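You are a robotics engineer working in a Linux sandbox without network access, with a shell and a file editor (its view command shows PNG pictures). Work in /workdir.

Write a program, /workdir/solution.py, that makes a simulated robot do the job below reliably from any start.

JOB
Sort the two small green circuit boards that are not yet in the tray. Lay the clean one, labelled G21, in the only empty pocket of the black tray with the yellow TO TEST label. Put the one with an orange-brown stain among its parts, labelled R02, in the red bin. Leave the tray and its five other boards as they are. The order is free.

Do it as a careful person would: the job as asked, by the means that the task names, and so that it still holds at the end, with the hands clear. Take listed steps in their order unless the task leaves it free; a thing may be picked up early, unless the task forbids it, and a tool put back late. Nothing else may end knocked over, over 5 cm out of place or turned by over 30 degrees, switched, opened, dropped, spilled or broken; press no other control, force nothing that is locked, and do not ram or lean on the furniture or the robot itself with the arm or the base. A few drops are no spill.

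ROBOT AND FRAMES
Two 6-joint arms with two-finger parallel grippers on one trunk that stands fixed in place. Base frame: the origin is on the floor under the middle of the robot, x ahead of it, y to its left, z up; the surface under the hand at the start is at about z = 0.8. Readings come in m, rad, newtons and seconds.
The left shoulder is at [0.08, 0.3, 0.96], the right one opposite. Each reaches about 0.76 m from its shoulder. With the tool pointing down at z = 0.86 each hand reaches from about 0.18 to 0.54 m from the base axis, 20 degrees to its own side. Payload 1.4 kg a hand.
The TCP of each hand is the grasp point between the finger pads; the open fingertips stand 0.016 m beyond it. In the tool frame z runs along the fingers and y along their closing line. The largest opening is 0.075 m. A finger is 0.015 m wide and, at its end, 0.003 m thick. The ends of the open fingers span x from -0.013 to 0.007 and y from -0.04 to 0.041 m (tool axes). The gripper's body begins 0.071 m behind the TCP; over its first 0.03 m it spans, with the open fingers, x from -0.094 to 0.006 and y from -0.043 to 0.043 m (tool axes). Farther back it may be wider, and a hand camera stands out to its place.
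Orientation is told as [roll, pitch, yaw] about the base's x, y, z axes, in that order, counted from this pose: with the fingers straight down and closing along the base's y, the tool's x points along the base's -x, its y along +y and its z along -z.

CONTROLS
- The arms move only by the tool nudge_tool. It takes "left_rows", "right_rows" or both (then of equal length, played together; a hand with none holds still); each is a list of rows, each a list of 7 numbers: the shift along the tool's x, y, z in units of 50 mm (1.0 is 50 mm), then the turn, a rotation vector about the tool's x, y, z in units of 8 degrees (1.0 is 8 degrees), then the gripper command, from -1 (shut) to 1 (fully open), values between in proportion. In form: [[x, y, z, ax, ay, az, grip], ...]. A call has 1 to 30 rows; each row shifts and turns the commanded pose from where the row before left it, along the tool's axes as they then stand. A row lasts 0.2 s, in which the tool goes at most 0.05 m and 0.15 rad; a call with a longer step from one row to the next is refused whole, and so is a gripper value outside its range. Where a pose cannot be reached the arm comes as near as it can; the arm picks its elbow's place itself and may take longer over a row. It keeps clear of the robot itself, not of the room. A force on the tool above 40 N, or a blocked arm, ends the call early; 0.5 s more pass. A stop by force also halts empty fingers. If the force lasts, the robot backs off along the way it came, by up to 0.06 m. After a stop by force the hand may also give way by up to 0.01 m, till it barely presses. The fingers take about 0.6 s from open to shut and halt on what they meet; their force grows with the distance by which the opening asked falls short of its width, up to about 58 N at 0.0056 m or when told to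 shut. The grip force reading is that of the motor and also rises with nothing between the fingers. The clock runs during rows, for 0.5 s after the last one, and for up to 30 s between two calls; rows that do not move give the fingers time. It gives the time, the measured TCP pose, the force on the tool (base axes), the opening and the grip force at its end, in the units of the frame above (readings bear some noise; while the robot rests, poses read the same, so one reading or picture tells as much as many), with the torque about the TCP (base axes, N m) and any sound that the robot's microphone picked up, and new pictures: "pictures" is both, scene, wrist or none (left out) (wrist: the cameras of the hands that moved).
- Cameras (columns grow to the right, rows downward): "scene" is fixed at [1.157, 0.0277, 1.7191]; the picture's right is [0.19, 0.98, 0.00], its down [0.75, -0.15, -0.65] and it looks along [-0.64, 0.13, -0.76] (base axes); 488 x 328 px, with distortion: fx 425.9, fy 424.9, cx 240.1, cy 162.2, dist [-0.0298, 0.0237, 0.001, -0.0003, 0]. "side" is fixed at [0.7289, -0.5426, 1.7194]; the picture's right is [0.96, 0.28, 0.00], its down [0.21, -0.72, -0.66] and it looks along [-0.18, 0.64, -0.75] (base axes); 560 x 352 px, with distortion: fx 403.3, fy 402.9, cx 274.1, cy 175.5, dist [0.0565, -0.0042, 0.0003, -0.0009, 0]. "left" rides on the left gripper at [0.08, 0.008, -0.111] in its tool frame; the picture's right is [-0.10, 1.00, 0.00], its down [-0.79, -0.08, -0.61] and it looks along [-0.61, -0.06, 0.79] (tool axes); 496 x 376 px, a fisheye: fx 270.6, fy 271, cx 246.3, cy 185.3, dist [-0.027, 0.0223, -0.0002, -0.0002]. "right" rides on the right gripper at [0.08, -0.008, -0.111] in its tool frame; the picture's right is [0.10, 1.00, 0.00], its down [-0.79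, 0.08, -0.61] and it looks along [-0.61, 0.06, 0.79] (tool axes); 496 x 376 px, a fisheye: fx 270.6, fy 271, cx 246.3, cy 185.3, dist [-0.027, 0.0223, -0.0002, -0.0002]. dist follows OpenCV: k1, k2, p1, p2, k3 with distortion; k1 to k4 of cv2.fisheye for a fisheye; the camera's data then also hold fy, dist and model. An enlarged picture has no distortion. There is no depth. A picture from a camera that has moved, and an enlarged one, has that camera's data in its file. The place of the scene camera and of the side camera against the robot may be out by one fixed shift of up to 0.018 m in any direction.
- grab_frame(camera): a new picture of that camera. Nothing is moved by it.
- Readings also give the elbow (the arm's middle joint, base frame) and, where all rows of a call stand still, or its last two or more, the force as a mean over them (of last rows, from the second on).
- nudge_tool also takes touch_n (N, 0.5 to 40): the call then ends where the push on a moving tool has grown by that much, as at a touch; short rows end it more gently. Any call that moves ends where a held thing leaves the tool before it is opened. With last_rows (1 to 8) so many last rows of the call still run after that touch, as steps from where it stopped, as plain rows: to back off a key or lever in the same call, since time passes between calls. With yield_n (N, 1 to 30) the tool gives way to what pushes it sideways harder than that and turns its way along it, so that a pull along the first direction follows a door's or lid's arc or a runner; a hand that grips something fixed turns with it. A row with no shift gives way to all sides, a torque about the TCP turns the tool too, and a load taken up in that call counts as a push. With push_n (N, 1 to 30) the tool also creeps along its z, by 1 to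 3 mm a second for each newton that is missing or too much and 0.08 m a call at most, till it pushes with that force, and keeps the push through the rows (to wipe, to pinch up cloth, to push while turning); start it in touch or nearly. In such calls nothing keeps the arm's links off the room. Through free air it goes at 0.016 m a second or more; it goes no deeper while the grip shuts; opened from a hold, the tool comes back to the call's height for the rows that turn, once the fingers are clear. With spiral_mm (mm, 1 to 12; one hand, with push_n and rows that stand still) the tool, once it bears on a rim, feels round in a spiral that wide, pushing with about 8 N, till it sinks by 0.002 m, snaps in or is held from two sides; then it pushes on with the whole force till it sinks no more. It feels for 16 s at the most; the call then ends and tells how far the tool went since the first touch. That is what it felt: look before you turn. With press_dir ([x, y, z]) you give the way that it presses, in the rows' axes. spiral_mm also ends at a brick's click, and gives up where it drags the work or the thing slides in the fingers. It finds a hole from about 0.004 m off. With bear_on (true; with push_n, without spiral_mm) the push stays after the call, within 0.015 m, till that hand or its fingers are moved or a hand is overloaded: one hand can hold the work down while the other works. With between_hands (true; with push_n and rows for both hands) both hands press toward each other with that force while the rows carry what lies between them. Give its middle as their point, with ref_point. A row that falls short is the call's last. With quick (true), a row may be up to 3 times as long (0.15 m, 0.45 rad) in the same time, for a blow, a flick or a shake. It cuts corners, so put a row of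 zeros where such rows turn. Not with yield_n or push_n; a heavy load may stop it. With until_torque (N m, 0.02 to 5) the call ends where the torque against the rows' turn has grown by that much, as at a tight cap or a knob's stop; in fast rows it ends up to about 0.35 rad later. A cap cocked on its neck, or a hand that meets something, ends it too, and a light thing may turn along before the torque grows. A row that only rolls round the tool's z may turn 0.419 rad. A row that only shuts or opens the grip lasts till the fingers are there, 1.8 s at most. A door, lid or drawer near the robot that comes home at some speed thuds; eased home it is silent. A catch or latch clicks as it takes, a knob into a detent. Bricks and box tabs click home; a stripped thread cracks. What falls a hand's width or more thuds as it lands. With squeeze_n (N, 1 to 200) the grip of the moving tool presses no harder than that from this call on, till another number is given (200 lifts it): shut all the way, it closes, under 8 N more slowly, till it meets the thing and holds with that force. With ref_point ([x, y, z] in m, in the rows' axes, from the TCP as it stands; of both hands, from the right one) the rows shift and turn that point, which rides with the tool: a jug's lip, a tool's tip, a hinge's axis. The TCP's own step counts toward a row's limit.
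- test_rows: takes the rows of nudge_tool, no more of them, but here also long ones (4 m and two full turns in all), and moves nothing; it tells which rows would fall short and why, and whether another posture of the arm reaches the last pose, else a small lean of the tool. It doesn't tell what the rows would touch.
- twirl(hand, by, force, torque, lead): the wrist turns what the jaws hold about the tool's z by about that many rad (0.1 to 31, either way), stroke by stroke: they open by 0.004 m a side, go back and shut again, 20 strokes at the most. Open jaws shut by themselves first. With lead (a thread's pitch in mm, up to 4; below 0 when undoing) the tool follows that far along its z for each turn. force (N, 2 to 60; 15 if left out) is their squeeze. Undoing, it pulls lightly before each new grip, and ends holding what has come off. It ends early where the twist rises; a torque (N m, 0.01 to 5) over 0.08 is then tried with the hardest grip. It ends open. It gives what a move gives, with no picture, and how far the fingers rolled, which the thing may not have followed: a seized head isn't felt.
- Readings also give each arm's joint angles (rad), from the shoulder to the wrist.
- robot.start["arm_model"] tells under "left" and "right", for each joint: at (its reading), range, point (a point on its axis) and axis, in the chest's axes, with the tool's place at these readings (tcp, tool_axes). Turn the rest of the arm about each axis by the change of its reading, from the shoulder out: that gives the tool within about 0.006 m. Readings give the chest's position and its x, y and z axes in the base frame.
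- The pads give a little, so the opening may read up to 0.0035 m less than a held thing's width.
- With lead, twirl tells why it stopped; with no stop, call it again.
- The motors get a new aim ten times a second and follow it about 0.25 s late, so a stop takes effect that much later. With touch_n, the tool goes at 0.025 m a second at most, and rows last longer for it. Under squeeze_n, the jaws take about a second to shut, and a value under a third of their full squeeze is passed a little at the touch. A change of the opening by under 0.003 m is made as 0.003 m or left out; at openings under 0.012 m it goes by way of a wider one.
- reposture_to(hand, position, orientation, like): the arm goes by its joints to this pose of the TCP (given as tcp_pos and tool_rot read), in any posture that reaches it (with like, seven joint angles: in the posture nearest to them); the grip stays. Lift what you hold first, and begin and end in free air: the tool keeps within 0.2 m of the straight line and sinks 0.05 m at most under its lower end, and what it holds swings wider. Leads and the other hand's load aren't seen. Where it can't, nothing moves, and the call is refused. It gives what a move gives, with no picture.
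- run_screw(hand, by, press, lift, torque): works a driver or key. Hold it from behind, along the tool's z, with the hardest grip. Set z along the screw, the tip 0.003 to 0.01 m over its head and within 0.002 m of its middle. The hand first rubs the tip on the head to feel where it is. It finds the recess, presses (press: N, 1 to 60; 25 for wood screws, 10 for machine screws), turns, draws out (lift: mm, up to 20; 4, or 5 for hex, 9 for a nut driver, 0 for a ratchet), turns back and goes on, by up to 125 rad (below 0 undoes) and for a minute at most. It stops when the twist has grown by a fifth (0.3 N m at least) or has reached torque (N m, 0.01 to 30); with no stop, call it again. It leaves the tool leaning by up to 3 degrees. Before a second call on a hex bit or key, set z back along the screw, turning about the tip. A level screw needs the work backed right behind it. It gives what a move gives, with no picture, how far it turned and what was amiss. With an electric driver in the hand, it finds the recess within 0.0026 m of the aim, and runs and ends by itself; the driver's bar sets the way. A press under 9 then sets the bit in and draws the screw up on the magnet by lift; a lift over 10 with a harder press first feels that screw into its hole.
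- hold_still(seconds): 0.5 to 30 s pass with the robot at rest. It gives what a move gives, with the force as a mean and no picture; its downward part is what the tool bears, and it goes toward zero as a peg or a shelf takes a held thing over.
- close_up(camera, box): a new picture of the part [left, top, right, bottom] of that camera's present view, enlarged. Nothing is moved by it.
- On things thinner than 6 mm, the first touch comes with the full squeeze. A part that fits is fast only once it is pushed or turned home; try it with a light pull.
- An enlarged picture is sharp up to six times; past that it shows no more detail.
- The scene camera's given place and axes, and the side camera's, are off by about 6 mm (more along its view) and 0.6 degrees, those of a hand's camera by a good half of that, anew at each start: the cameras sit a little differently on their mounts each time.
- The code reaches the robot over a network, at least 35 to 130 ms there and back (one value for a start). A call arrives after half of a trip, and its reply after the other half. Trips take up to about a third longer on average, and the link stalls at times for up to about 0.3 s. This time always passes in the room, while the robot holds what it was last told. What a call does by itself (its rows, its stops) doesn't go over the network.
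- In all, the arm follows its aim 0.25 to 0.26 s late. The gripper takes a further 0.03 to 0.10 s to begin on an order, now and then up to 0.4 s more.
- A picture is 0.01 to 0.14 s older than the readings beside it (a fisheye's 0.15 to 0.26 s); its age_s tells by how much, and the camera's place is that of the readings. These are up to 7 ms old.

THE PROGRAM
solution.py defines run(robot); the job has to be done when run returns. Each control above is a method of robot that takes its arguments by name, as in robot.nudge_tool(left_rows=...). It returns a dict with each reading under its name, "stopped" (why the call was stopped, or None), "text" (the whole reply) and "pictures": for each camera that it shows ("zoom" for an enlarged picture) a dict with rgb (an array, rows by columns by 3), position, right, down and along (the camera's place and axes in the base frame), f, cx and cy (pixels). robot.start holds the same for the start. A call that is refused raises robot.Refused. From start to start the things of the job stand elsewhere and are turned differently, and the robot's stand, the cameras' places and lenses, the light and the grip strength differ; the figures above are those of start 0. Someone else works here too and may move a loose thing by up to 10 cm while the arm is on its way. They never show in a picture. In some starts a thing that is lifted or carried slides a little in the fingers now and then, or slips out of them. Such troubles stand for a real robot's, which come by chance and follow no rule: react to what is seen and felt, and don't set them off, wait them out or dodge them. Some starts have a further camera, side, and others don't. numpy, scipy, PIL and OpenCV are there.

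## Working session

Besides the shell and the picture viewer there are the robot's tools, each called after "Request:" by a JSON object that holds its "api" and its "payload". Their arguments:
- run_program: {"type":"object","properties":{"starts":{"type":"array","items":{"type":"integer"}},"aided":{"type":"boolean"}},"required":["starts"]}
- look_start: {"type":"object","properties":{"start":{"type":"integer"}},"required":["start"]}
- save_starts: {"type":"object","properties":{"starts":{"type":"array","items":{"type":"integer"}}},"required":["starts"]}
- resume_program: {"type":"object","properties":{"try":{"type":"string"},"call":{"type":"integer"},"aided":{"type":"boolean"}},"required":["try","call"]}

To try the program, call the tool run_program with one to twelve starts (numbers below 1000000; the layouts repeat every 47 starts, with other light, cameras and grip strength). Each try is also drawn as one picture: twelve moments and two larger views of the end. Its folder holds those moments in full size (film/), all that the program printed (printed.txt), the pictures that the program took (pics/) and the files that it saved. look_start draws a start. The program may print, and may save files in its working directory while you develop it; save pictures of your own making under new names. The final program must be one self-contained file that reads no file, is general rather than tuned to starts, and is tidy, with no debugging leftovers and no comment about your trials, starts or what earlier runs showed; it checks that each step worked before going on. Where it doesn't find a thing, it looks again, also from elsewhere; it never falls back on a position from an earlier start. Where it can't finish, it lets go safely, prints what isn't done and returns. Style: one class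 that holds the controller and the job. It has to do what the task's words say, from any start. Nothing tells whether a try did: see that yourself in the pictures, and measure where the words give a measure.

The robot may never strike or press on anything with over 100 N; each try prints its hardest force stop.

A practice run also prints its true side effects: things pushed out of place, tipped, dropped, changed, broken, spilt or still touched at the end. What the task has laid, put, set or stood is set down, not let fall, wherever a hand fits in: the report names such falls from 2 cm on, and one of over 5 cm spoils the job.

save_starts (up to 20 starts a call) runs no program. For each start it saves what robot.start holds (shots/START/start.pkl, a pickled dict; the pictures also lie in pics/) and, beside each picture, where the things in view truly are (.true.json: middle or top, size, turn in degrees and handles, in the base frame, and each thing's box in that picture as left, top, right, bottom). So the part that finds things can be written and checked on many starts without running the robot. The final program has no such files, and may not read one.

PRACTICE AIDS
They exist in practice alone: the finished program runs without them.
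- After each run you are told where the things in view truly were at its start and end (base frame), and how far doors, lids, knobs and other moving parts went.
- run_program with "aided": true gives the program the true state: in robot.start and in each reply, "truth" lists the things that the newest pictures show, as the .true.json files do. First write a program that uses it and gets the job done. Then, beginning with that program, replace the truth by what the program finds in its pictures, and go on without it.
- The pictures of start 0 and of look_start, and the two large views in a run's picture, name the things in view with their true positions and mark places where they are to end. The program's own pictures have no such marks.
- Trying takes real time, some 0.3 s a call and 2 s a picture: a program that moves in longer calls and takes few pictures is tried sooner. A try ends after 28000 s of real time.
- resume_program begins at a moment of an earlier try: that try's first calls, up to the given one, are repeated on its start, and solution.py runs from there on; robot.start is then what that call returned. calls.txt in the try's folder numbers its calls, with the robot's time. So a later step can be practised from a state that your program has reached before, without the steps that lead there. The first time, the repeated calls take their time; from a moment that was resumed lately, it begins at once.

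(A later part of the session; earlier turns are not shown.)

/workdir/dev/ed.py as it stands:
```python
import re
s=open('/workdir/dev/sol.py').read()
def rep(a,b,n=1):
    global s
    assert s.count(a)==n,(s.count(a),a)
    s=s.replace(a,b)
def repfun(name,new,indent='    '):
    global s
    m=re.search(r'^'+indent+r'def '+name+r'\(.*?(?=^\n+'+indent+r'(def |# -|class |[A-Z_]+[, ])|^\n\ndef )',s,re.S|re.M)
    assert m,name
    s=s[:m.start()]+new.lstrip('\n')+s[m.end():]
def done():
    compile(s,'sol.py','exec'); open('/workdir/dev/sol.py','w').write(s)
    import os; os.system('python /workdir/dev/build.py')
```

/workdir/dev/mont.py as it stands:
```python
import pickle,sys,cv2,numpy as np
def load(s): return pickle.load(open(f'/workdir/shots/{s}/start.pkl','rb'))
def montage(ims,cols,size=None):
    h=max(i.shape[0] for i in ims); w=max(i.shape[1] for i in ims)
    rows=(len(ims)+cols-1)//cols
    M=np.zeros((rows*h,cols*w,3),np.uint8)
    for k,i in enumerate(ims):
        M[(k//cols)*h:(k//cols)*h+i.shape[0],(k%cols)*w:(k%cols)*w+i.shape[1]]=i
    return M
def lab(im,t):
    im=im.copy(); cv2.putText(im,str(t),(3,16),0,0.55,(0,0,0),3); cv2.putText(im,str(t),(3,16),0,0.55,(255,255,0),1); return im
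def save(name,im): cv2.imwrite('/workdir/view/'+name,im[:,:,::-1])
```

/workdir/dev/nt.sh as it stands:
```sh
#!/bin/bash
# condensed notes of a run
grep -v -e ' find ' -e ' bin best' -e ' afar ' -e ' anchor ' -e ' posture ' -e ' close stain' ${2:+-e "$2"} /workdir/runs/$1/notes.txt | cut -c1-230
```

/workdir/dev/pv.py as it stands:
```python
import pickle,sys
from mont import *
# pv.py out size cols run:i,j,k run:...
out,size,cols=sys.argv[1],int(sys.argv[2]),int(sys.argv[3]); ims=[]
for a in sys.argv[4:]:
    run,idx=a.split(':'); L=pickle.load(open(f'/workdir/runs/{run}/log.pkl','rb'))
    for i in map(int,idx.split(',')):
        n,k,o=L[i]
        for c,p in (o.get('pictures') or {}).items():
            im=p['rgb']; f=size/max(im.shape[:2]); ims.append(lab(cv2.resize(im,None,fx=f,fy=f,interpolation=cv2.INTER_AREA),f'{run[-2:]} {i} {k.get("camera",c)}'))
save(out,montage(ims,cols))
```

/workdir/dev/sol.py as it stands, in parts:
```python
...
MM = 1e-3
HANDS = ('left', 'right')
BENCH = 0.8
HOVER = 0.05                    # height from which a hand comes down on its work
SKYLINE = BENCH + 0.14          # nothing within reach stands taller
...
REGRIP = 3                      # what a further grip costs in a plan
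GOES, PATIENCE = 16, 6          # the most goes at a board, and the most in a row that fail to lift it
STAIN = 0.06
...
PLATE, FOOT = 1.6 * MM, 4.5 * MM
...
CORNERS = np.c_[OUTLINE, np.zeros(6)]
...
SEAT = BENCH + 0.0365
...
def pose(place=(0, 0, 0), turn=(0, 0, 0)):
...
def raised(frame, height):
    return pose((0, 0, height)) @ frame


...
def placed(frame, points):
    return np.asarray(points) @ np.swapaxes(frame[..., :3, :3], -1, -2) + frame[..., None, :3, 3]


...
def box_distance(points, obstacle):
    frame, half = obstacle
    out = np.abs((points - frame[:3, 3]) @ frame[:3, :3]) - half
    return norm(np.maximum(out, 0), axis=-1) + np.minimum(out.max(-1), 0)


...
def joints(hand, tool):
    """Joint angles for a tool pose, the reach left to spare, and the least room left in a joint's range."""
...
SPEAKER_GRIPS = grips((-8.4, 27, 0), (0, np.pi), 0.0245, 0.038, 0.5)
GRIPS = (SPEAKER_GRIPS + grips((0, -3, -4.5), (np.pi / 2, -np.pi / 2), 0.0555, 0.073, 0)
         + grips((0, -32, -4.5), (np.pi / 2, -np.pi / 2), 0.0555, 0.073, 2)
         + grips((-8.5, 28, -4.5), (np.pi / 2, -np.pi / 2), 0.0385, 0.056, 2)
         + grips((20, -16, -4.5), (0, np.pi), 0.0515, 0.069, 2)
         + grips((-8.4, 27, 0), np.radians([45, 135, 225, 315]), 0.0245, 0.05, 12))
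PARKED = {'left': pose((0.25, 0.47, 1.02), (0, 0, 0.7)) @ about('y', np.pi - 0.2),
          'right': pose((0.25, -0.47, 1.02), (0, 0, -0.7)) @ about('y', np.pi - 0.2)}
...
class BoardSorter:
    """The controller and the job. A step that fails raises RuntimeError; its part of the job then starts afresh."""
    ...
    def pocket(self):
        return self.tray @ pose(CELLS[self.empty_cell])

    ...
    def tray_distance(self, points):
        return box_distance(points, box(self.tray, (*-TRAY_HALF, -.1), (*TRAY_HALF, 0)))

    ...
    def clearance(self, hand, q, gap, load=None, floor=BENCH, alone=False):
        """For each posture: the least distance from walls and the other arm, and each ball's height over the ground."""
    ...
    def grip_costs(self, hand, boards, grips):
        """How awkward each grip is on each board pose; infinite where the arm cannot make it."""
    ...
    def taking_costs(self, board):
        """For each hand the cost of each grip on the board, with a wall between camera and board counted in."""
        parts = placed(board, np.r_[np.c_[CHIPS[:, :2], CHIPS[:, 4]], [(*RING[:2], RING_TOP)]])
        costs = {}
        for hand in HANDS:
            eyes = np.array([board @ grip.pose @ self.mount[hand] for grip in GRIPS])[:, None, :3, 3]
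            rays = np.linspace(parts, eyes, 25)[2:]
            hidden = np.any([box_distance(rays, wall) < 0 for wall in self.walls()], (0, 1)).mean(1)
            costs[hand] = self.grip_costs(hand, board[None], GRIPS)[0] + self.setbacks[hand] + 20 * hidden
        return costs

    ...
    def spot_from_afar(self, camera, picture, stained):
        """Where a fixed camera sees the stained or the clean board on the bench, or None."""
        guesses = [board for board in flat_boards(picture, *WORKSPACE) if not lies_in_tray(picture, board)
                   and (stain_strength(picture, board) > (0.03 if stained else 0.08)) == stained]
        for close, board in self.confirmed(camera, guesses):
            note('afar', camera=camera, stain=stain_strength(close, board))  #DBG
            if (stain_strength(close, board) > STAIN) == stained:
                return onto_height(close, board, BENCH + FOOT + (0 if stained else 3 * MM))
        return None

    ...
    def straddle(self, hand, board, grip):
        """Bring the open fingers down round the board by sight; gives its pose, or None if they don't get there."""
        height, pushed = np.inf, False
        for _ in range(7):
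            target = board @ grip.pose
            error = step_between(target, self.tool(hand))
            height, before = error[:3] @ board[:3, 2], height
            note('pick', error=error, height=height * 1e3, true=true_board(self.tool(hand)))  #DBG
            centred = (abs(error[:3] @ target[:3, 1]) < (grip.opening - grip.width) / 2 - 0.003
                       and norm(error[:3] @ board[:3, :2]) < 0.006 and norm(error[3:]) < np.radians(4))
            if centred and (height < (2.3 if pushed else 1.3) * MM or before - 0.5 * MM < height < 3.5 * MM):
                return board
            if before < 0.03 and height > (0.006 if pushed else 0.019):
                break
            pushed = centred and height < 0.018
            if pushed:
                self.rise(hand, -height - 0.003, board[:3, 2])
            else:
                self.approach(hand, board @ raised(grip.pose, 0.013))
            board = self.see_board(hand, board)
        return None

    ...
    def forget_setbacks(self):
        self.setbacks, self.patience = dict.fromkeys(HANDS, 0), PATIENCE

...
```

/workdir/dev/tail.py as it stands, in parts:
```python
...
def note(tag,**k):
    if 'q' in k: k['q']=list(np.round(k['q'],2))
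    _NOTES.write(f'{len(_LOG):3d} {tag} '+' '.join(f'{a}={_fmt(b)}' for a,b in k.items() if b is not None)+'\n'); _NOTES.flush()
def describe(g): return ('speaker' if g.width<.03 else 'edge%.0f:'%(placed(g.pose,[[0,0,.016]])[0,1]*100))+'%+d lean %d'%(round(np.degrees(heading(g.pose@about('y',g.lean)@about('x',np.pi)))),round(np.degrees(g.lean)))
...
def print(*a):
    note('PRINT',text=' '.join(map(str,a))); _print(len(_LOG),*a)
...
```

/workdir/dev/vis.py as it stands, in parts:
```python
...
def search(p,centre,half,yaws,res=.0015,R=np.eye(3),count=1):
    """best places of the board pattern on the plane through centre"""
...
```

```bash
cd /workdir/dev; ./nt.sh 022_start56 | awk '$1>=55 && $1<=262' | cut -c1-200; grep -h "tray spot" ../runs/022_*/notes.txt | cut -c1-120
```

```text
 55 covered area=5.89e+03
 55 travel hand=left way=0 swing=[0 0] room=0.0828 cost=1.87
 59 tray alike=[1 1]
 61 travel hand=left way=0 swing=[0 0] room=0.0349 cost=1.88
 64 fingers hand=left share=0.606 correction=[-6.54 -3.19 3.43]
 66 located board=<0.6985 0.0832 0.8078 y-137.7 t0.0> error=(-0.5 4.2 -0.2|-0.0 0.0 1.3) bin=(2.5 12.2 -63.0|0.0 0.0 -0.6)
 66 plan costs=[inf 28.8 inf] hand=left grip=edge-3:-90 lean 45 place=<0.6100 0.0200 0.8045 y-160.0 t0.0> n=306
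 67 travel hand=left way=0 swing=[0 0] room=0.0412 cost=1.45
 69 pick error=(0.8 3.6 58.6|2.5 -1.9 -0.6) height=58.7 true=[699.  79. 808.] y-139.0 t0
 71 approach err=(-3.4 -0.8 -8.8|0.1 0.9 -0.2) lag=[-6 6 -19 6 -7 -8]
 72 PRINT text=Trouble: the board is not where it was.
 73 travel hand=left way=0 swing=[0.05 0] room=0.0271 cost=1.35
 77 tray alike=[0.998 0.999]
 79 travel hand=right way=0 swing=[0 0] room=0.0348 cost=1.88
 82 fingers hand=right share=0.909 correction=[-2.74 2.12 1.51]
 83 located board=<0.6743 0.0074 0.8090 y-139.0 t0.0> error=(5.3 6.4 1.0|-0.0 0.0 2.0) bin=(2.6 11.6 -63.0|0.0 0.0 -0.7)
 83 plan costs=[inf 29.5 33.8] hand=left grip=edge-3:-90 lean 45 place=<0.6100 0.0200 0.8045 y-160.0 t0.0> n=306
 83 travel hand=right way=0 swing=[0 0] room=0.0589 cost=1.88
 86 travel hand=left way=0 swing=[0 0] room=0.0461 cost=1.28
 88 pick error=(5.8 12.2 57.9|2.3 -1.3 2.2) height=58.4 true=[669.   1. 808.] y-141.0 t0
 90 approach err=(2.4 0.2 9.0|-0.1 -0.8 -0.0) lag=[-4 13 -3 -5 -8 -5]
 91 pick error=(0.6 -5.0 20.7|-0.3 -0.8 -0.4) height=20.5 true=[669.   1. 808.] y-141.0 t0
 93 approach err=(3.0 0.1 4.6|-0.3 -0.5 0.1) lag=[-2 8 19 -12 -5 -6]
 94 pick error=(3.1 0.7 19.2|-0.3 -0.5 -0.1) height=19.2 true=[669.   1. 808.] y-141.0 t0
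 94 PRINT text=Trouble: the fingers do not get round the board.
 95 travel hand=left way=0 swing=[0 0] room=0.0485 cost=1.3
 99 tray alike=[0.998 0.999]
101 travel hand=right way=0 swing=[0 0] room=0.0351 cost=1.89
104 fingers hand=right share=0.924 correction=[-2.78 2.11 1.62]
105 located board=<0.6745 0.0069 0.8091 y-138.9 t0.0> error=(5.5 5.9 1.1|-0.0 0.0 2.1) bin=(2.2 10.7 -63.0|0.0 0.0 -0.2)
105 plan costs=[inf 36.8 34.1] hand=right grip=edge-2:+0 lean 45 place=<0.6100 0.0200 0.8045 y-160.0 t0.0> n=306
106 travel hand=right way=0 swing=[0 0] room=0.0315 cost=1.72
108 pick error=(3.4 6.1 52.3|-1.0 -0.3 0.6) height=52.2 true=[669.   1. 808.] y-141.0 t0
110 approach err=(1.1 1.6 5.5|0.0 -0.5 -0.2) lag=[-3 5 7 -3 -7 -2]
111 pick error=(0.9 1.8 19.2|-0.2 -0.1 -0.4) height=19.2 true=[669.   1. 808.] y-141.0 t0
113 approach err=(0.6 1.8 4.1|0.3 -0.6 -0.1) lag=[-6 15 -3 9 -10 -5]
114 pick error=(0.5 1.8 17.1|0.5 -0.7 -0.1) height=17.1 true=[669.   1. 808.] y-141.0 t0
116 pick error=(5.6 6.4 12.8|1.3 -2.2 0.5) height=12.7 true=[669.   1. 808.] y-141.0 t0
116 PRINT text=Trouble: the fingers do not get round the board.
117 travel hand=right way=0 swing=[0.1 0] room=0.0163 cost=1.28
122 tray alike=[0.991 0.993]
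124 travel hand=right way=0 swing=[0 0] room=0.035 cost=1.88
127 fingers hand=right share=0.894 correction=[-2.8 2.14 1.69]
128 located board=<0.6747 0.0077 0.8090 y-139.0 t0.0> error=(5.7 6.7 1.0|-0.0 0.0 2.0) bin=(2.7 12.1 -63.0|0.0 0.0 -0.7)
128 plan costs=[inf 36.7 43.4] hand=left grip=edge0:-90 lean 50 place=<0.6100 0.0200 0.8045 y-160.0 t0.0> n=306
128 travel hand=right way=0 swing=[0 0] room=0.0582 cost=1.88
131 travel hand=left way=0 swing=[0 0] room=0.0329 cost=1.35
133 pick error=(3.3 12.3 50.0|2.6 -1.0 2.6) height=50.5 true=[669.   1. 808.] y-141.0 t0
135 approach err=(-3.6 -1.5 -6.9|0.1 0.8 0.4) lag=[-5 7 -35 19 -7 -11]
136 pick error=(-5.1 -5.7 5.4|0.1 0.7 0.3) height=5.01 true=[669.   1. 808.] y-141.0 t0
139 approach err=(-1.8 1.1 -2.5|0.5 0.1 0.1) lag=[-6 20 -40 32 -13 -8]
140 pick error=(-0.9 1.5 11.2|0.2 0.2 -0.4) height=11.2 true=[669.   1. 808.] y-141.0 t0
142 pick error=(2.2 1.8 10.1|-0.2 -0.7 -0.3) height=10.2 true=[669.   1. 808.] y-141.0 t0
142 PRINT text=Trouble: the fingers do not get round the board.
143 travel hand=left way=0 swing=[0 0] room=0.0355 cost=1.34
147 tray alike=[0.992 0.993]
149 travel hand=right way=0 swing=[0 0] room=0.0349 cost=1.88
152 fingers hand=right share=0.803 correction=[-2.89 2.2 1.95]
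153 located board=<0.6758 0.0064 0.8089 y-139.1 t0.0> error=(6.8 5.4 0.9|-0.0 0.0 1.9) bin=(2.6 11.7 -63.0|0.0 0.0 -0.8)
153 plan costs=[inf 39.5 44.1] hand=left grip=edge-3:-90 lean 45 place=<0.6100 0.0200 0.8045 y-160.0 t0.0> n=306
153 travel hand=right way=0 swing=[0 0] room=0.0555 cost=1.88
156 travel hand=left way=0 swing=[0 0] room=0.0441 cost=1.31
158 pick error=(7.3 12.1 58.7|2.4 -1.1 2.3) height=59.3 true=[669.   1. 808.] y-141.0 t0
160 approach err=(1.5 -1.9 8.5|-0.1 -0.6 0.2) lag=[-3 6 17 -11 -6 -4]
161 pick error=(1.8 -8.4 22.5|-0.4 -1.1 -0.2) height=22.2 true=[669.   1. 808.] y-141.0 t0
163 approach err=(-2.3 1.2 -3.3|0.1 0.5 0.1) lag=[-2 12 -5 -3 -4 -6]
164 pick error=(-3.5 2.4 6.8|0.2 0.8 0.0) height=6.81 true=[669.   1. 808.] y-141.0 t0
166 pick error=(-1.3 1.7 4.7|0.0 0.4 -0.0) height=4.74 true=[669.   1. 808.] y-141.0 t0
168 pick error=(-0.5 1.1 1.2|-0.1 -0.0 -0.0) height=1.26 true=[669.   1. 808.] y-141.0 t0
169 closed gap=55.1 force=32.7
170 PRINT text=Trouble: the board slipped out of the fingers.
172 travel hand=left way=0 swing=[0 0] room=0.0836 cost=1.28
176 tray alike=[0.993 0.994]
178 travel hand=right way=0 swing=[0 0] room=0.0347 cost=1.88
181 fingers hand=right share=0.894 correction=[-2.86 2.16 1.77]
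182 located board=<0.6649 0.0146 0.8095 y-140.1 t0.0> error=(6.9 6.6 1.5|-0.0 0.0 2.9) bin=(2.6 12.1 -63.0|0.0 0.0 -0.6)
182 plan costs=[inf 38.1 38.3] hand=left grip=edge-3:-90 lean 45 place=<0.6100 0.0200 0.8045 y-160.0 t0.0> n=306
182 travel hand=right way=0 swing=[0 0] room=0.0589 cost=1.88
185 travel hand=left way=0 swing=[0 0.1] room=0.0571 cost=1.18
187 pick error=(7.2 11.8 56.5|2.6 -1.3 2.0) height=57 true=[658.   8. 808.] y-143.0 t0
189 approach err=(1.4 -1.8 6.0|-0.1 -1.1 0.2) lag=[-6 29 -22 16 -12 -8]
190 pick error=(0.2 -5.1 18.6|-0.3 -1.0 -0.0) height=18.4 true=[658.   8. 808.] y-143.0 t0
192 approach err=(0.2 0.5 -0.7|0.0 0.4 -0.2) lag=[-4 18 0 -4 -7 -6]
193 pick error=(0.5 0.6 12.9|0.0 0.3 -0.2) height=12.9 true=[658.   8. 808.] y-143.0 t0
195 pick error=(1.7 0.4 1.3|-0.2 0.1 -0.2) height=1.3 true=[658.   8. 808.] y-143.0 t0
196 closed gap=55.1 force=32.9
198 load off=(0.1 -2.8 -1.4|-0.5 -0.3 -0.9) gap=55.1
198 travel hand=left way=1 swing=[0 0] room=0.0368 cost=0.352
200 load off=(-0.1 -1.8 -1.6|-0.6 -0.0 -0.2) gap=55.1
202 approach err=(-1.3 0.1 -5.2|0.4 0.4 0.1) lag=[-6 10 -2 -2 -13 -6]
206 travel hand=left way=0 swing=[0 0] room=0.0971 cost=1.08
210 tray alike=[0.994 0.994]
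212 travel hand=right way=0 swing=[0 0] room=0.0347 cost=1.88
215 fingers hand=right share=1 correction=[-2.79 2.12 1.76]
216 located board=<0.6156 0.0264 0.8085 y-159.9 t0.0> error=(5.6 4.4 0.5|-0.0 0.0 2.1) bin=(2.5 9.7 -63.0|0.0 0.0 -0.5)
216 plan costs=[9.39 23.3 21.9] hand=right grip=speaker+0 lean 45 n=306
217 travel hand=right way=0 swing=[0 0] room=0.0456 cost=2.02
219 pick error=(-0.2 13.2 53.3|-0.2 -0.5 1.8) height=53.2 true=[610.  22. 808.] y-162.0 t0
221 approach err=(0.6 3.4 8.1|0.4 -0.7 0.2) lag=[-4 10 6 -3 -0 -0]
222 pick error=(0.7 3.1 18.2|0.2 -0.1 0.0) height=18.2 true=[610.  22. 808.] y-162.0 t0
224 approach err=(-2.6 -0.5 -4.8|-0.5 0.3 0.1) lag=[-7 9 -7 2 -4 3]
225 pick error=(-2.3 -0.5 8.0|-0.5 0.1 -0.0) height=8.03 true=[610.  22. 808.] y-162.0 t0
227 pick error=(-0.1 0.9 2.7|-0.3 -0.1 0.2) height=2.7 true=[610.  22. 808.] y-162.0 t0
229 pick error=(2.4 2.0 1.4|0.2 -1.1 0.2) height=1.38 true=[610.  22. 808.] y-162.0 t0
230 closed gap=24.1 force=32.3
232 load off=(3.8 -0.4 -1.2|-0.2 -1.4 0.2) gap=24.1
232 travel hand=right way=0 swing=[0.1 0.05] room=0.0273 cost=0.437
233 PRINT text=Trouble: the board slipped out of the fingers.
234 travel hand=right way=0 swing=[0 0] room=0.0388 cost=1.21
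238 tray alike=[0.994 0.994]
240 travel hand=right way=0 swing=[0 0] room=0.0348 cost=1.88
243 fingers hand=right share=0.97 correction=[-2.81 2.14 1.68]
244 located board=<0.6225 0.0245 0.8096 y-162.3 t0.0> error=(7.5 3.5 1.6|0.0 0.0 2.7) bin=(2.7 11.6 -63.0|0.0 0.0 -0.8)
244 plan costs=[10.4 23.5 22.9] hand=right grip=speaker+0 lean 45 n=306
245 travel hand=right way=0 swing=[0 0] room=0.0446 cost=2.05
247 pick error=(2.4 12.6 59.2|0.1 -1.0 1.4) height=59.2 true=[615.  21. 808.] y-165.0 t0
249 approach err=(2.6 1.5 8.0|0.8 -0.6 -0.3) lag=[-6 15 5 -2 -3 -5]
250 pick error=(3.4 1.5 21.3|0.7 -0.3 -0.5) height=21.4 true=[615.  21. 808.] y-165.0 t0
252 approach err=(0.2 0.1 -1.1|-0.1 0.0 -0.2) lag=[-7 11 10 -4 -7 -6]
253 pick error=(0.2 -0.3 11.8|-0.1 0.0 -0.2) height=11.8 true=[615.  21. 808.] y-165.0 t0
255 pick error=(1.4 0.0 1.4|0.0 -0.2 0.4) height=1.45 true=[615.  21. 808.] y-165.0 t0
256 closed gap=24.1 force=32
258 load off=(2.6 -0.4 -1.5|-0.1 -0.6 -0.1) gap=24.1
258 travel hand=right way=0 swing=[0.1 0.05] room=0.0273 cost=0.436
259 PRINT text=Trouble: the board slipped out of the fingers.
260 travel hand=right way=0 swing=[0 0] room=0.0389 cost=1.13
 14 tray spot=[0.694 -0.312] filled=[1 3 2 0 5] z=0.836
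 15 tray spot=[0.695 -0.202] filled=[1 3 0 2 5] z=0.832
 14 tray spot=[0.726 -0.305] filled=[1 3 2 0 5] z=0.834
 14 tray spot=[0.573 -0.262] filled=[0 1 3 2 5] z=0.838
 14 tray spot=[0.662 -0.244] filled=[3 1 2 5 0] z=0.829
 14 tray spot=[0.551 -0.188] filled=[2 0 3 1 5] z=0.835
 14 tray spot=[0.576 -0.376] filled=[3 1 2 5 0] z=0.838
 16 tray spot=[0.583 -0.221] filled=[1 2 3 0 5] z=0.846
 15 tray spot=[0.768 -0.186] filled=[3 0 1 2 5] z=0.837
 13 tray spot=[0.549 -0.367] filled=[1 3 2 5] z=0.839
 20 tray spot=[0.515 -0.347] filled=[0 1 2 3 5] z=0.839
 14 tray spot=[0.646 -0.259] filled=[0 1 2 3 5] z=0.827
 14 tray spot=[0.694 -0.308] filled=[3 0 1 2 5] z=0.835
```

View /workdir/runs/022_start56/film.png

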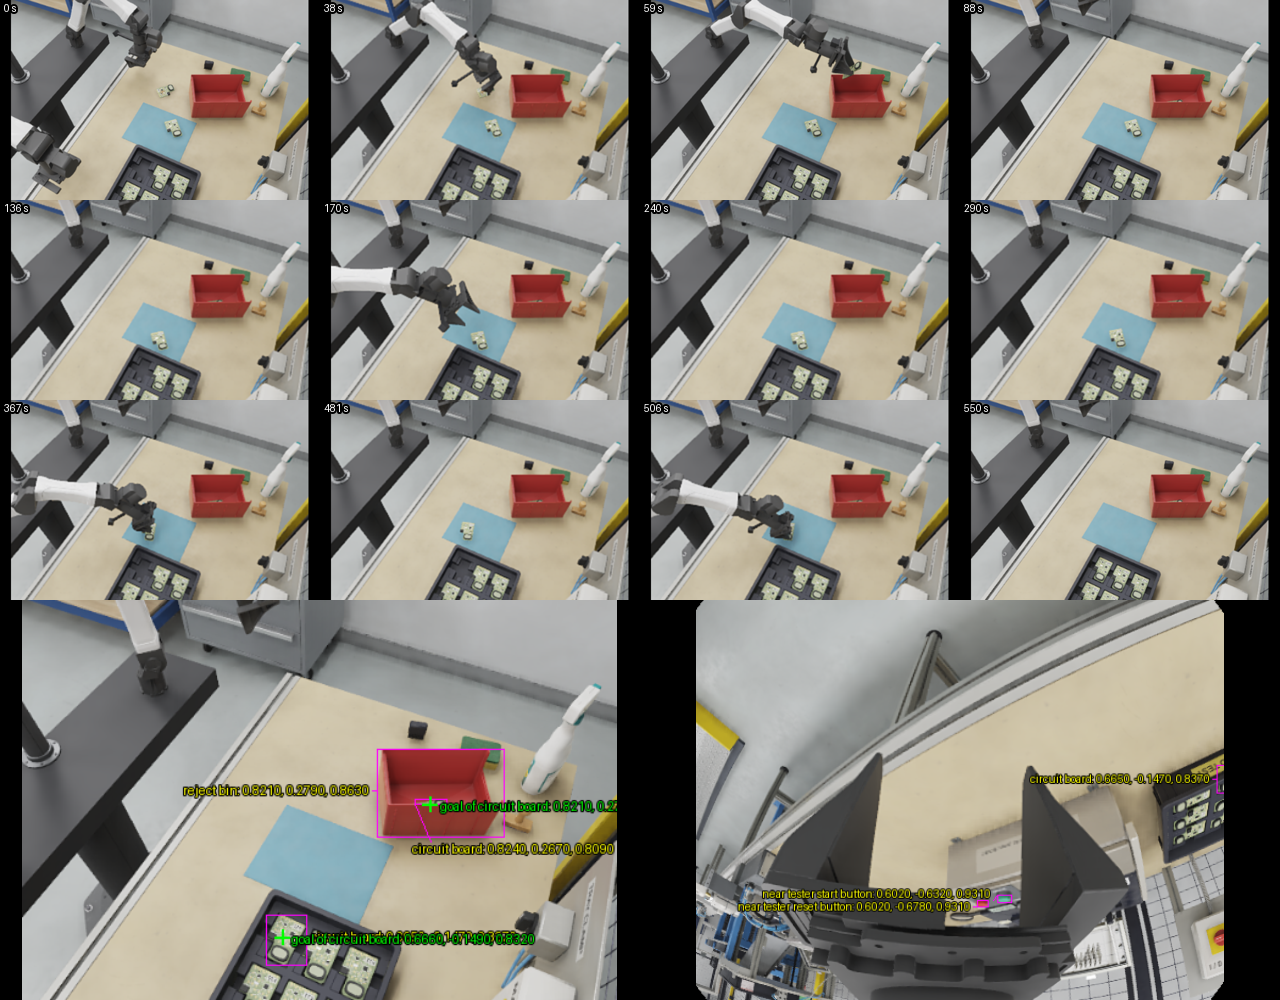

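```bash
cd /workdir/dev; grep -n "def straddle" -A26 sol.py; cat > e15.py <<'EOF'
from ed import *
rep("GOES, PATIENCE = 16, 6 ","GOES, PATIENCE = 20, 9 ")
rep("""        height, pushed = np.inf, False
        for _ in range(7):
""","""        room = self.clearance(hand, joints(hand, board @ grip.pose)[0], grip.opening)[0]
        cramped = room < 0.02 or self.tray_distance(board[:3, 3]) < 0.02
        note('straddle', room=room, cramped=cramped)  #DBG
        height, pushed, stalls = np.inf, False, 0
        for _ in range(9):
""")
rep("""            if before < 0.03 and height > (0.006 if pushed else 0.019):
                break
""","""            stalls += before < 0.03 and height > (0.006 if pushed else 0.019)
            if stalls > (0 if cramped else 2):
                break
""")
done()
EOF
python e15.py
cat > room56.py <<'EOF'
import pickle,numpy as np,sol
from sol import *
sol.note=lambda *a,**k:None
L=pickle.load(open('/workdir/runs/022_start56/log.pkl','rb'))
class R:
    Refused=KeyError
    start=L[0][2]
b=BoardSorter(R); b.tray=pose((.742,-.195,SEAT),(0,0,np.pi)); b.empty_cell=4
b.command=dict(PARKED)
exec(open('tail.py').read().split('def describe')[1].split('\n')[0].join(['def describe','']))
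board=pose((.6743,.0074,.809),(0,0,np.radians(-139)))
for hand,name in (('left','edge-3:-90 lean 45'),('right','edge-2:+0 lean 45'),('left','edge0:-90 lean 50')):
    g=[g for g in GRIPS if describe(g)==name][0]
    print(hand,name,b.clearance(hand,joints(hand,board@g.pose)[0],g.opening)[0], joints(hand,board@g.pose)[1])
EOF
python room56.py; grep "tray tray" ../runs/022_start56/notes.txt;  ./nt.sh 022_start55 | awk '$1>=95 && $1<=160' | cut -c1-200
```

```text
1240:    def straddle(self, hand, board, grip):
1241-        """Bring the open fingers down round the board by sight; gives its pose, or None if they don't get there."""
1242-        height, pushed = np.inf, False
1243-        for _ in range(7):
1244-            target = board @ grip.pose
1245-            error = step_between(target, self.tool(hand))
1246-            height, before = error[:3] @ board[:3, 2], height
1247-            note('pick', error=error, height=height * 1e3, true=true_board(self.tool(hand)))  #DBG
1248-            centred = (abs(error[:3] @ target[:3, 1]) < (grip.opening - grip.width) / 2 - 0.003
1249-                       and norm(error[:3] @ board[:3, :2]) < 0.006 and norm(error[3:]) < np.radians(4))
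1250-            if centred and (height < (2.3 if pushed else 1.3) * MM or before - 0.5 * MM < height < 3.5 * MM):
1251-                return board
1252-            if before < 0.03 and height > (0.006 if pushed else 0.019):
1253-                break
1254-            pushed = centred and height < 0.018
1255-            if pushed:
1256-                self.rise(hand, -height - 0.003, board[:3, 2])
1257-            else:
1258-                self.approach(hand, board @ raised(grip.pose, 0.013))
1259-            board = self.see_board(hand, board)
1260-        return None
1261-
1262-    def pick(self, hand, board, grip):
1263-        """Take the board with that grip, lift it, and see that it has come along."""
1264-        alike = np.array([near(grip.pose, rival.pose, 0.015, 22) for rival in GRIPS])
1265-        self.setbacks[hand] += 1.5 * alike
1266-        self.park(other(hand))
1543 lines
unused: []
left edge-3:-90 lean 45 0.06184316528059384 0.010741344312160454
right edge-2:+0 lean 45 -0.0034142906014310286 0.008013710840581893
left edge0:-90 lean 50 0.04456304352947444 0.0038900076461315684
 15 tray tray=<0.7444 -0.1996 0.8365 y-177.9 t0.0> error=(4.4 0.4 4.5|0.0 0.0 2.1)
 96 approach err=(-0.9 -1.0 -2.6|-0.1 0.1 0.1) lag=[-5 16 -1 -0 -14 -6]
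 97 pick error=(-1.8 -0.5 10.2|-0.0 0.1 0.1) height=10.3 true=[452. -18. 808.] y-81.0 t0
 99 pick error=(0.4 0.6 0.9|0.3 -0.2 -0.0) height=0.884 true=[452. -18. 808.] y-81.0 t0
100 closed gap=23.9 force=31.8
102 load off=(1.1 -0.5 -0.9|-0.2 -0.6 -0.3) gap=23.9
102 travel hand=right way=0 swing=[0.1 0.05] room=0.0273 cost=1.54
103 PRINT text=Trouble: the board slipped out of the fingers.
104 travel hand=right way=0 swing=[0 0] room=0.0502 cost=1.23
108 tray alike=[1 0.999]
110 travel hand=right way=0 swing=[0 0] room=0.0343 cost=1.8
112 fingers hand=right share=0.758 correction=[0.69 1.73 1.04]
113 located board=<0.4765 0.0001 0.8290 y-99.8 t0.0> error=(-1.5 8.1 21.0|0.0 -0.0 -2.8) bin=(-2.1 4.2 -63.0|0.0 0.0 2.1)
113 plan costs=[4.12] hand=right grip=speaker+0 lean 30 n=648
114 travel hand=right way=0 swing=[0 0] room=0.0744 cost=2.57
116 pick error=(3.7 -11.6 62.6|-4.9 0.5 -0.4) height=63.3 true=[478.  -8. 808.] y-97.0 t0
118 approach err=(0.2 0.6 -1.2|0.0 0.2 0.2) lag=[-5 9 8 -6 -11 -3]
119 pick error=(1.2 6.3 12.3|-0.1 -0.3 0.3) height=11.7 true=[478.  -8. 808.] y-97.0 t0
121 approach err=(-2.8 -1.5 -3.3|-0.2 0.5 -0.1) lag=[-5 10 -5 -4 -10 -5]
122 PRINT text=Trouble: the board is not where it was.
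123 travel hand=right way=0 swing=[0 0] room=0.0372 cost=1.24
127 tray alike=[1 0.999]
129 travel hand=right way=0 swing=[0 0] room=0.0345 cost=1.79
131 fingers hand=right share=0.742 correction=[0.572 1.75 1.2]
132 located board=<0.4771 0.0022 0.8286 y-99.9 t0.0> error=(-0.9 10.2 20.6|0.0 -0.0 -2.9) bin=(-1.0 3.0 -63.0|0.0 0.0 2.2)
132 plan costs=[5.66 7.22 7.63] hand=right grip=speaker+0 lean 30 n=648
133 travel hand=right way=0 swing=[0 0] room=0.074 cost=2.56
135 pick error=(4.9 -9.8 63.9|-4.6 0.4 -0.6) height=64.4 true=[478.  -8. 808.] y-97.0 t0
137 approach err=(2.5 0.7 3.6|0.5 -0.3 0.1) lag=[-2 10 7 -7 -4 -2]
138 pick error=(4.0 6.8 18.5|0.5 -1.0 0.1) height=17.8 true=[478.  -8. 808.] y-97.0 t0
140 approach err=(-0.2 1.0 1.6|0.0 -0.2 -0.1) lag=[-4 14 5 -5 -7 -6]
141 PRINT text=Trouble: the board is not where it was.
142 travel hand=right way=0 swing=[0 0] room=0.0366 cost=1.24
146 tray alike=[1 0.999]
148 travel hand=right way=0 swing=[0 0] room=0.0307 cost=1.87
151 fingers hand=right share=0.879 correction=[0.623 1.76 1.31]
153 located board=<0.4682 -0.0014 0.8246 y-99.5 t0.0> error=(-9.8 6.6 16.6|0.0 0.0 -2.5) bin=(-1.8 0.8 -63.0|0.0 0.0 1.3)
153 plan costs=[6.96 7.19 7.49] hand=right grip=speaker+0 lean 25 n=648
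154 travel hand=right way=0 swing=[0 0] room=0.0764 cost=1.1
156 pick error=(-6.2 -7.2 60.3|-4.9 0.1 2.1) height=60.8 true=[478.  -8. 808.] y-97.0 t0
158 approach err=(0.8 0.1 -1.0|0.1 0.0 -0.0) lag=[-3 11 6 -2 -4 -6]
159 pick error=(2.4 3.4 12.9|0.1 -0.2 -0.8) height=12.5 true=[478.  -8. 808.] y-97.0 t0
```

```bash
cd /workdir/dev; awk '$1>=104 && $1<=175' ../runs/022_start55/notes.txt | grep -v "travel\|bin best" | cut -c1-190; python pv.py s55.png 370 4 022_start55:111,112,115,118,121,137,140,158
```

```text
108 tray alike=[1 0.999]
109 find share=1 score=0.884
109 afar camera=scene stain=0.0286
110 find share=0.987 score=0.882
110 afar camera=side stain=0.0247
110 posture cost=0.206 q=[0.36 0.54 1.27 0.69 1.35 1.77]
112 fingers hand=right share=0.758 correction=[0.69 1.73 1.04]
113 find share=0.987 score=0.866
113 close stain=0.0265 board=<0.4851 0.0168 0.8298 y-99.8 t5.5>
113 located board=<0.4765 0.0001 0.8290 y-99.8 t0.0> error=(-1.5 8.1 21.0|0.0 -0.0 -2.8) bin=(-2.1 4.2 -63.0|0.0 0.0 2.1)
113 plan costs=[4.12] hand=right grip=speaker+0 lean 30 n=648
116 find share=0.954 score=0.872
116 pick error=(3.7 -11.6 62.6|-4.9 0.5 -0.4) height=63.3 true=[478.  -8. 808.] y-97.0 t0
118 approach err=(0.2 0.6 -1.2|0.0 0.2 0.2) lag=[-5 9 8 -6 -11 -3]
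119 find share=0.842 score=0.684
119 pick error=(1.2 6.3 12.3|-0.1 -0.3 0.3) height=11.7 true=[478.  -8. 808.] y-97.0 t0
121 approach err=(-2.8 -1.5 -3.3|-0.2 0.5 -0.1) lag=[-5 10 -5 -4 -10 -5]
122 find share=0.107 score=0.533
122 PRINT text=Trouble: the board is not where it was.
127 tray alike=[1 0.999]
128 find share=1 score=0.884
128 afar camera=scene stain=0.0282
129 find share=0.987 score=0.882
129 afar camera=side stain=0.0246
129 posture cost=0.205 q=[0.36 0.55 1.26 0.69 1.35 1.76]
131 fingers hand=right share=0.742 correction=[0.572 1.75 1.2]
132 find share=0.993 score=0.88
132 close stain=0.0259 board=<0.4855 0.0182 0.8293 y-99.9 t5.3>
132 located board=<0.4771 0.0022 0.8286 y-99.9 t0.0> error=(-0.9 10.2 20.6|0.0 -0.0 -2.9) bin=(-1.0 3.0 -63.0|0.0 0.0 2.2)
132 plan costs=[5.66 7.22 7.63] hand=right grip=speaker+0 lean 30 n=648
135 find share=0.954 score=0.858
135 pick error=(4.9 -9.8 63.9|-4.6 0.4 -0.6) height=64.4 true=[478.  -8. 808.] y-97.0 t0
137 approach err=(2.5 0.7 3.6|0.5 -0.3 0.1) lag=[-2 10 7 -7 -4 -2]
138 find share=0.914 score=0.849
138 pick error=(4.0 6.8 18.5|0.5 -1.0 0.1) height=17.8 true=[478.  -8. 808.] y-97.0 t0
140 approach err=(-0.2 1.0 1.6|0.0 -0.2 -0.1) lag=[-4 14 5 -5 -7 -6]
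141 find share=0.401 score=0.595
141 PRINT text=Trouble: the board is not where it was.
146 tray alike=[1 0.999]
147 find share=1 score=0.884
147 afar camera=scene stain=0.028
148 find share=0.993 score=0.882
148 afar camera=side stain=0.0256
148 posture cost=0.219 q=[0.8 0.36 1.52 0.56 1.52 -1.9]
151 fingers hand=right share=0.879 correction=[0.623 1.76 1.31]
152 find share=0.974 score=0.883
152 close stain=0.0305 board=<0.4681 0.0209 0.8194 y-99.5 t6.4>
153 find share=0.987 score=0.905
153 anchor camera=scene shift=[-7.68 11]
153 located board=<0.4682 -0.0014 0.8246 y-99.5 t0.0> error=(-9.8 6.6 16.6|0.0 0.0 -2.5) bin=(-1.8 0.8 -63.0|0.0 0.0 1.3)
153 plan costs=[6.96 7.19 7.49] hand=right grip=speaker+0 lean 25 n=648
156 find share=0.987 score=0.873
156 pick error=(-6.2 -7.2 60.3|-4.9 0.1 2.1) height=60.8 true=[478.  -8. 808.] y-97.0 t0
158 approach err=(0.8 0.1 -1.0|0.1 0.0 -0.0) lag=[-3 11 6 -2 -4 -6]
159 find share=0.947 score=0.868
159 pick error=(2.4 3.4 12.9|0.1 -0.2 -0.8) height=12.5 true=[478.  -8. 808.] y-97.0 t0
161 find share=0.915 score=0.803
161 pick error=(2.6 5.3 1.6|0.3 -0.0 -0.8) height=1.05 true=[478.  -8. 808.] y-97.0 t0
164 approach err=(-0.6 0.1 -2.1|-0.3 0.1 0.1) lag=[-5 6 8 -4 -8 -4]
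165 find share=0.929 score=0.877
165 pick error=(-1.5 -1.4 10.2|-0.3 0.1 0.1) height=10.3 true=[478.  -8. 808.] y-97.0 t0
167 find share=0.879 score=0.725
167 pick error=(0.2 -0.3 2.9|-0.0 -0.3 0.1) height=2.88 true=[478.  -8. 808.] y-97.0 t0
169 find share=0.78 score=0.627
169 pick error=(0.3 -0.1 1.0|0.2 -0.3 0.1) height=0.975 true=[478.  -8. 808.] y-97.0 t0
170 closed gap=23.9 force=32.1
172 find share=0.943 score=0.859
172 load off=(1.5 -0.6 -1.1|-0.4 -0.6 -0.1) gap=23.9
174 find share=0.965 score=0.865
174 load off=(1.2 -0.6 -1.1|-0.4 -0.7 -0.1) gap=23.9
174 posture cost=1.58 q=[0.53 1.02 0.78 1.26 0.9 1.7]
```

View /workdir/view/s55.png

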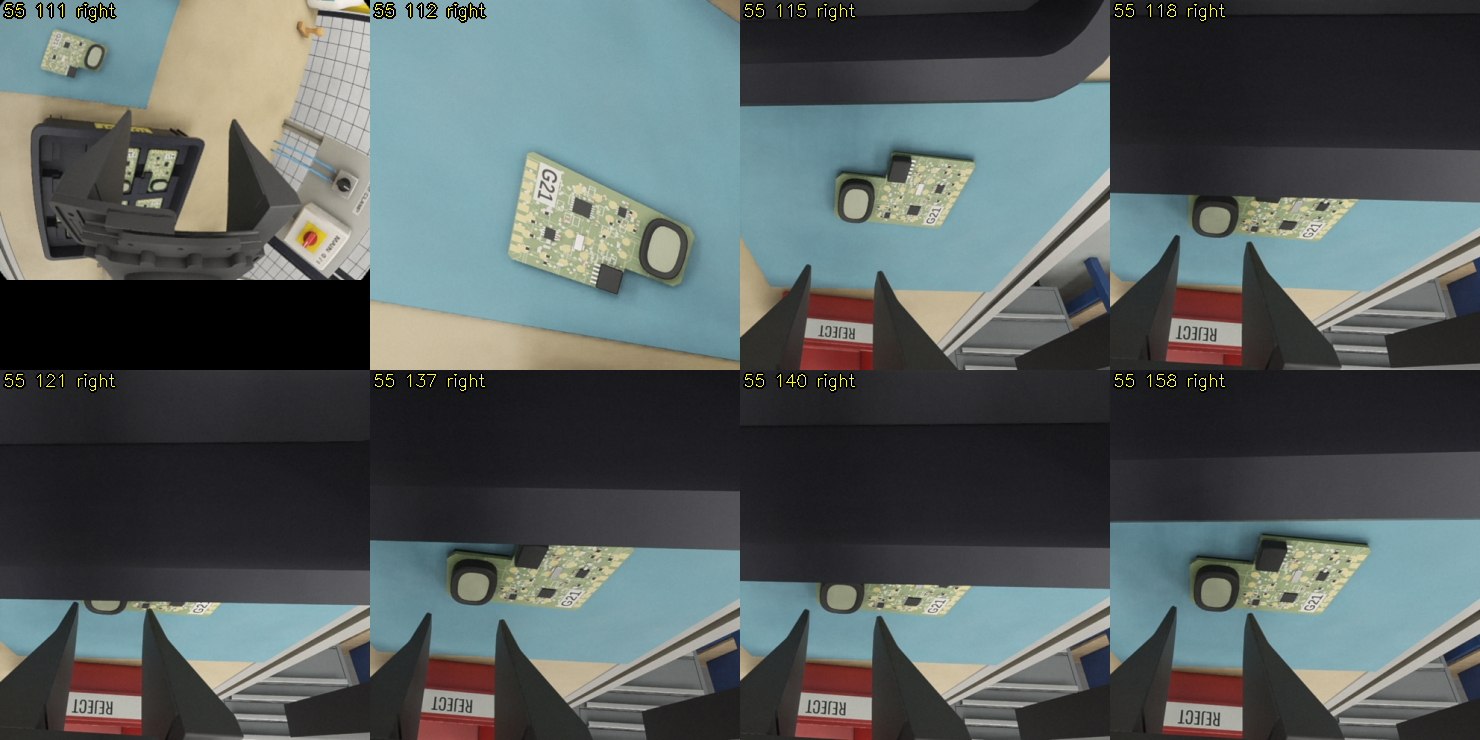

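```bash
cd /workdir/dev; cat > e16.py <<'EOF'
from ed import *
rep('''counted in."""
        parts = placed(board,''','''counted in."""
        if self.tray_distance(board[:3, 3]) > 0.04:
            board = raised(board, min(BENCH + FOOT + MAT - placed(board, CORNERS)[:, 2].min(), 0))
        parts = placed(board,''')
rep("box_distance(rays, wall) < 0 for","box_distance(rays, wall) < 0.004 for")
rep("BENCH = 0.8\n","BENCH, MAT = 0.8, 0.003\n")
rep("(0 if stained else 3 * MM)","(0 if stained else MAT)")
done()
EOF
python e16.py; grep "tray tray" ../runs/022_start55/notes.txt
cat > room55.py <<'EOF'
import pickle,numpy as np,sol
from sol import *
sol.note=lambda *a,**k:None
L=pickle.load(open('/workdir/runs/022_start55/log.pkl','rb'))
class R:
    Refused=KeyError
    start=L[0][2]
b=BoardSorter(R); b.empty_cell=4
import re
x,y,z,yaw=map(float,re.search(r'tray=<(\S+) (\S+) (\S+) y(\S+)',open('/workdir/runs/022_start55/notes.txt').read()).groups())
b.tray=pose((x,y,z),(0,0,np.radians(yaw)))
b.command=dict(PARKED); b.forget_setbacks()
exec(open('tail.py').read().split('def describe')[1].split('\n')[0].join(['def describe','']))
for board in (pose((.4765,.0001,.829),(0,0,np.radians(-99.8))),pose((.478,-.008,.829),(0,0,np.radians(-97)))):
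    c=b.taking_costs(board)['right']; seat=b.grip_costs('right',b.pocket()[None],SPEAKER_GRIPS)[0]
    for g,a,s in list(zip(GRIPS,c,seat))[4:15]: print(describe(g),'%.1f %.1f'%(a,s),end=' | ')
    print()
EOF
python room55.py
```

```text
1545 lines
unused: []
 16 tray tray=<0.5757 -0.2261 0.8365 y176.0 t0.0> error=(5.7 -8.1 4.5|0.0 0.0 -4.0)
speaker+0 lean 0 inf inf | speaker+0 lean 5 inf 4.6 | speaker+0 lean 10 inf 2.8 | speaker+0 lean 15 inf 2.4 | speaker+0 lean 20 5.1 2.2 | speaker+0 lean 25 6.8 2.5 | speaker+0 lean 30 25.7 2.8 | speaker+0 lean 35 inf 3.2 | speaker+0 lean 40 inf 3.6 | speaker+0 lean 45 inf 5.3 | speaker+0 lean 50 inf 9.2 | 
speaker+0 lean 0 inf inf | speaker+0 lean 5 inf 4.6 | speaker+0 lean 10 inf 2.8 | speaker+0 lean 15 inf 2.4 | speaker+0 lean 20 5.1 2.2 | speaker+0 lean 25 10.2 2.5 | speaker+0 lean 30 23.5 2.8 | speaker+0 lean 35 26.6 3.2 | speaker+0 lean 40 28.0 3.6 | speaker+0 lean 45 inf 5.3 | speaker+0 lean 50 inf 9.2 | 
```

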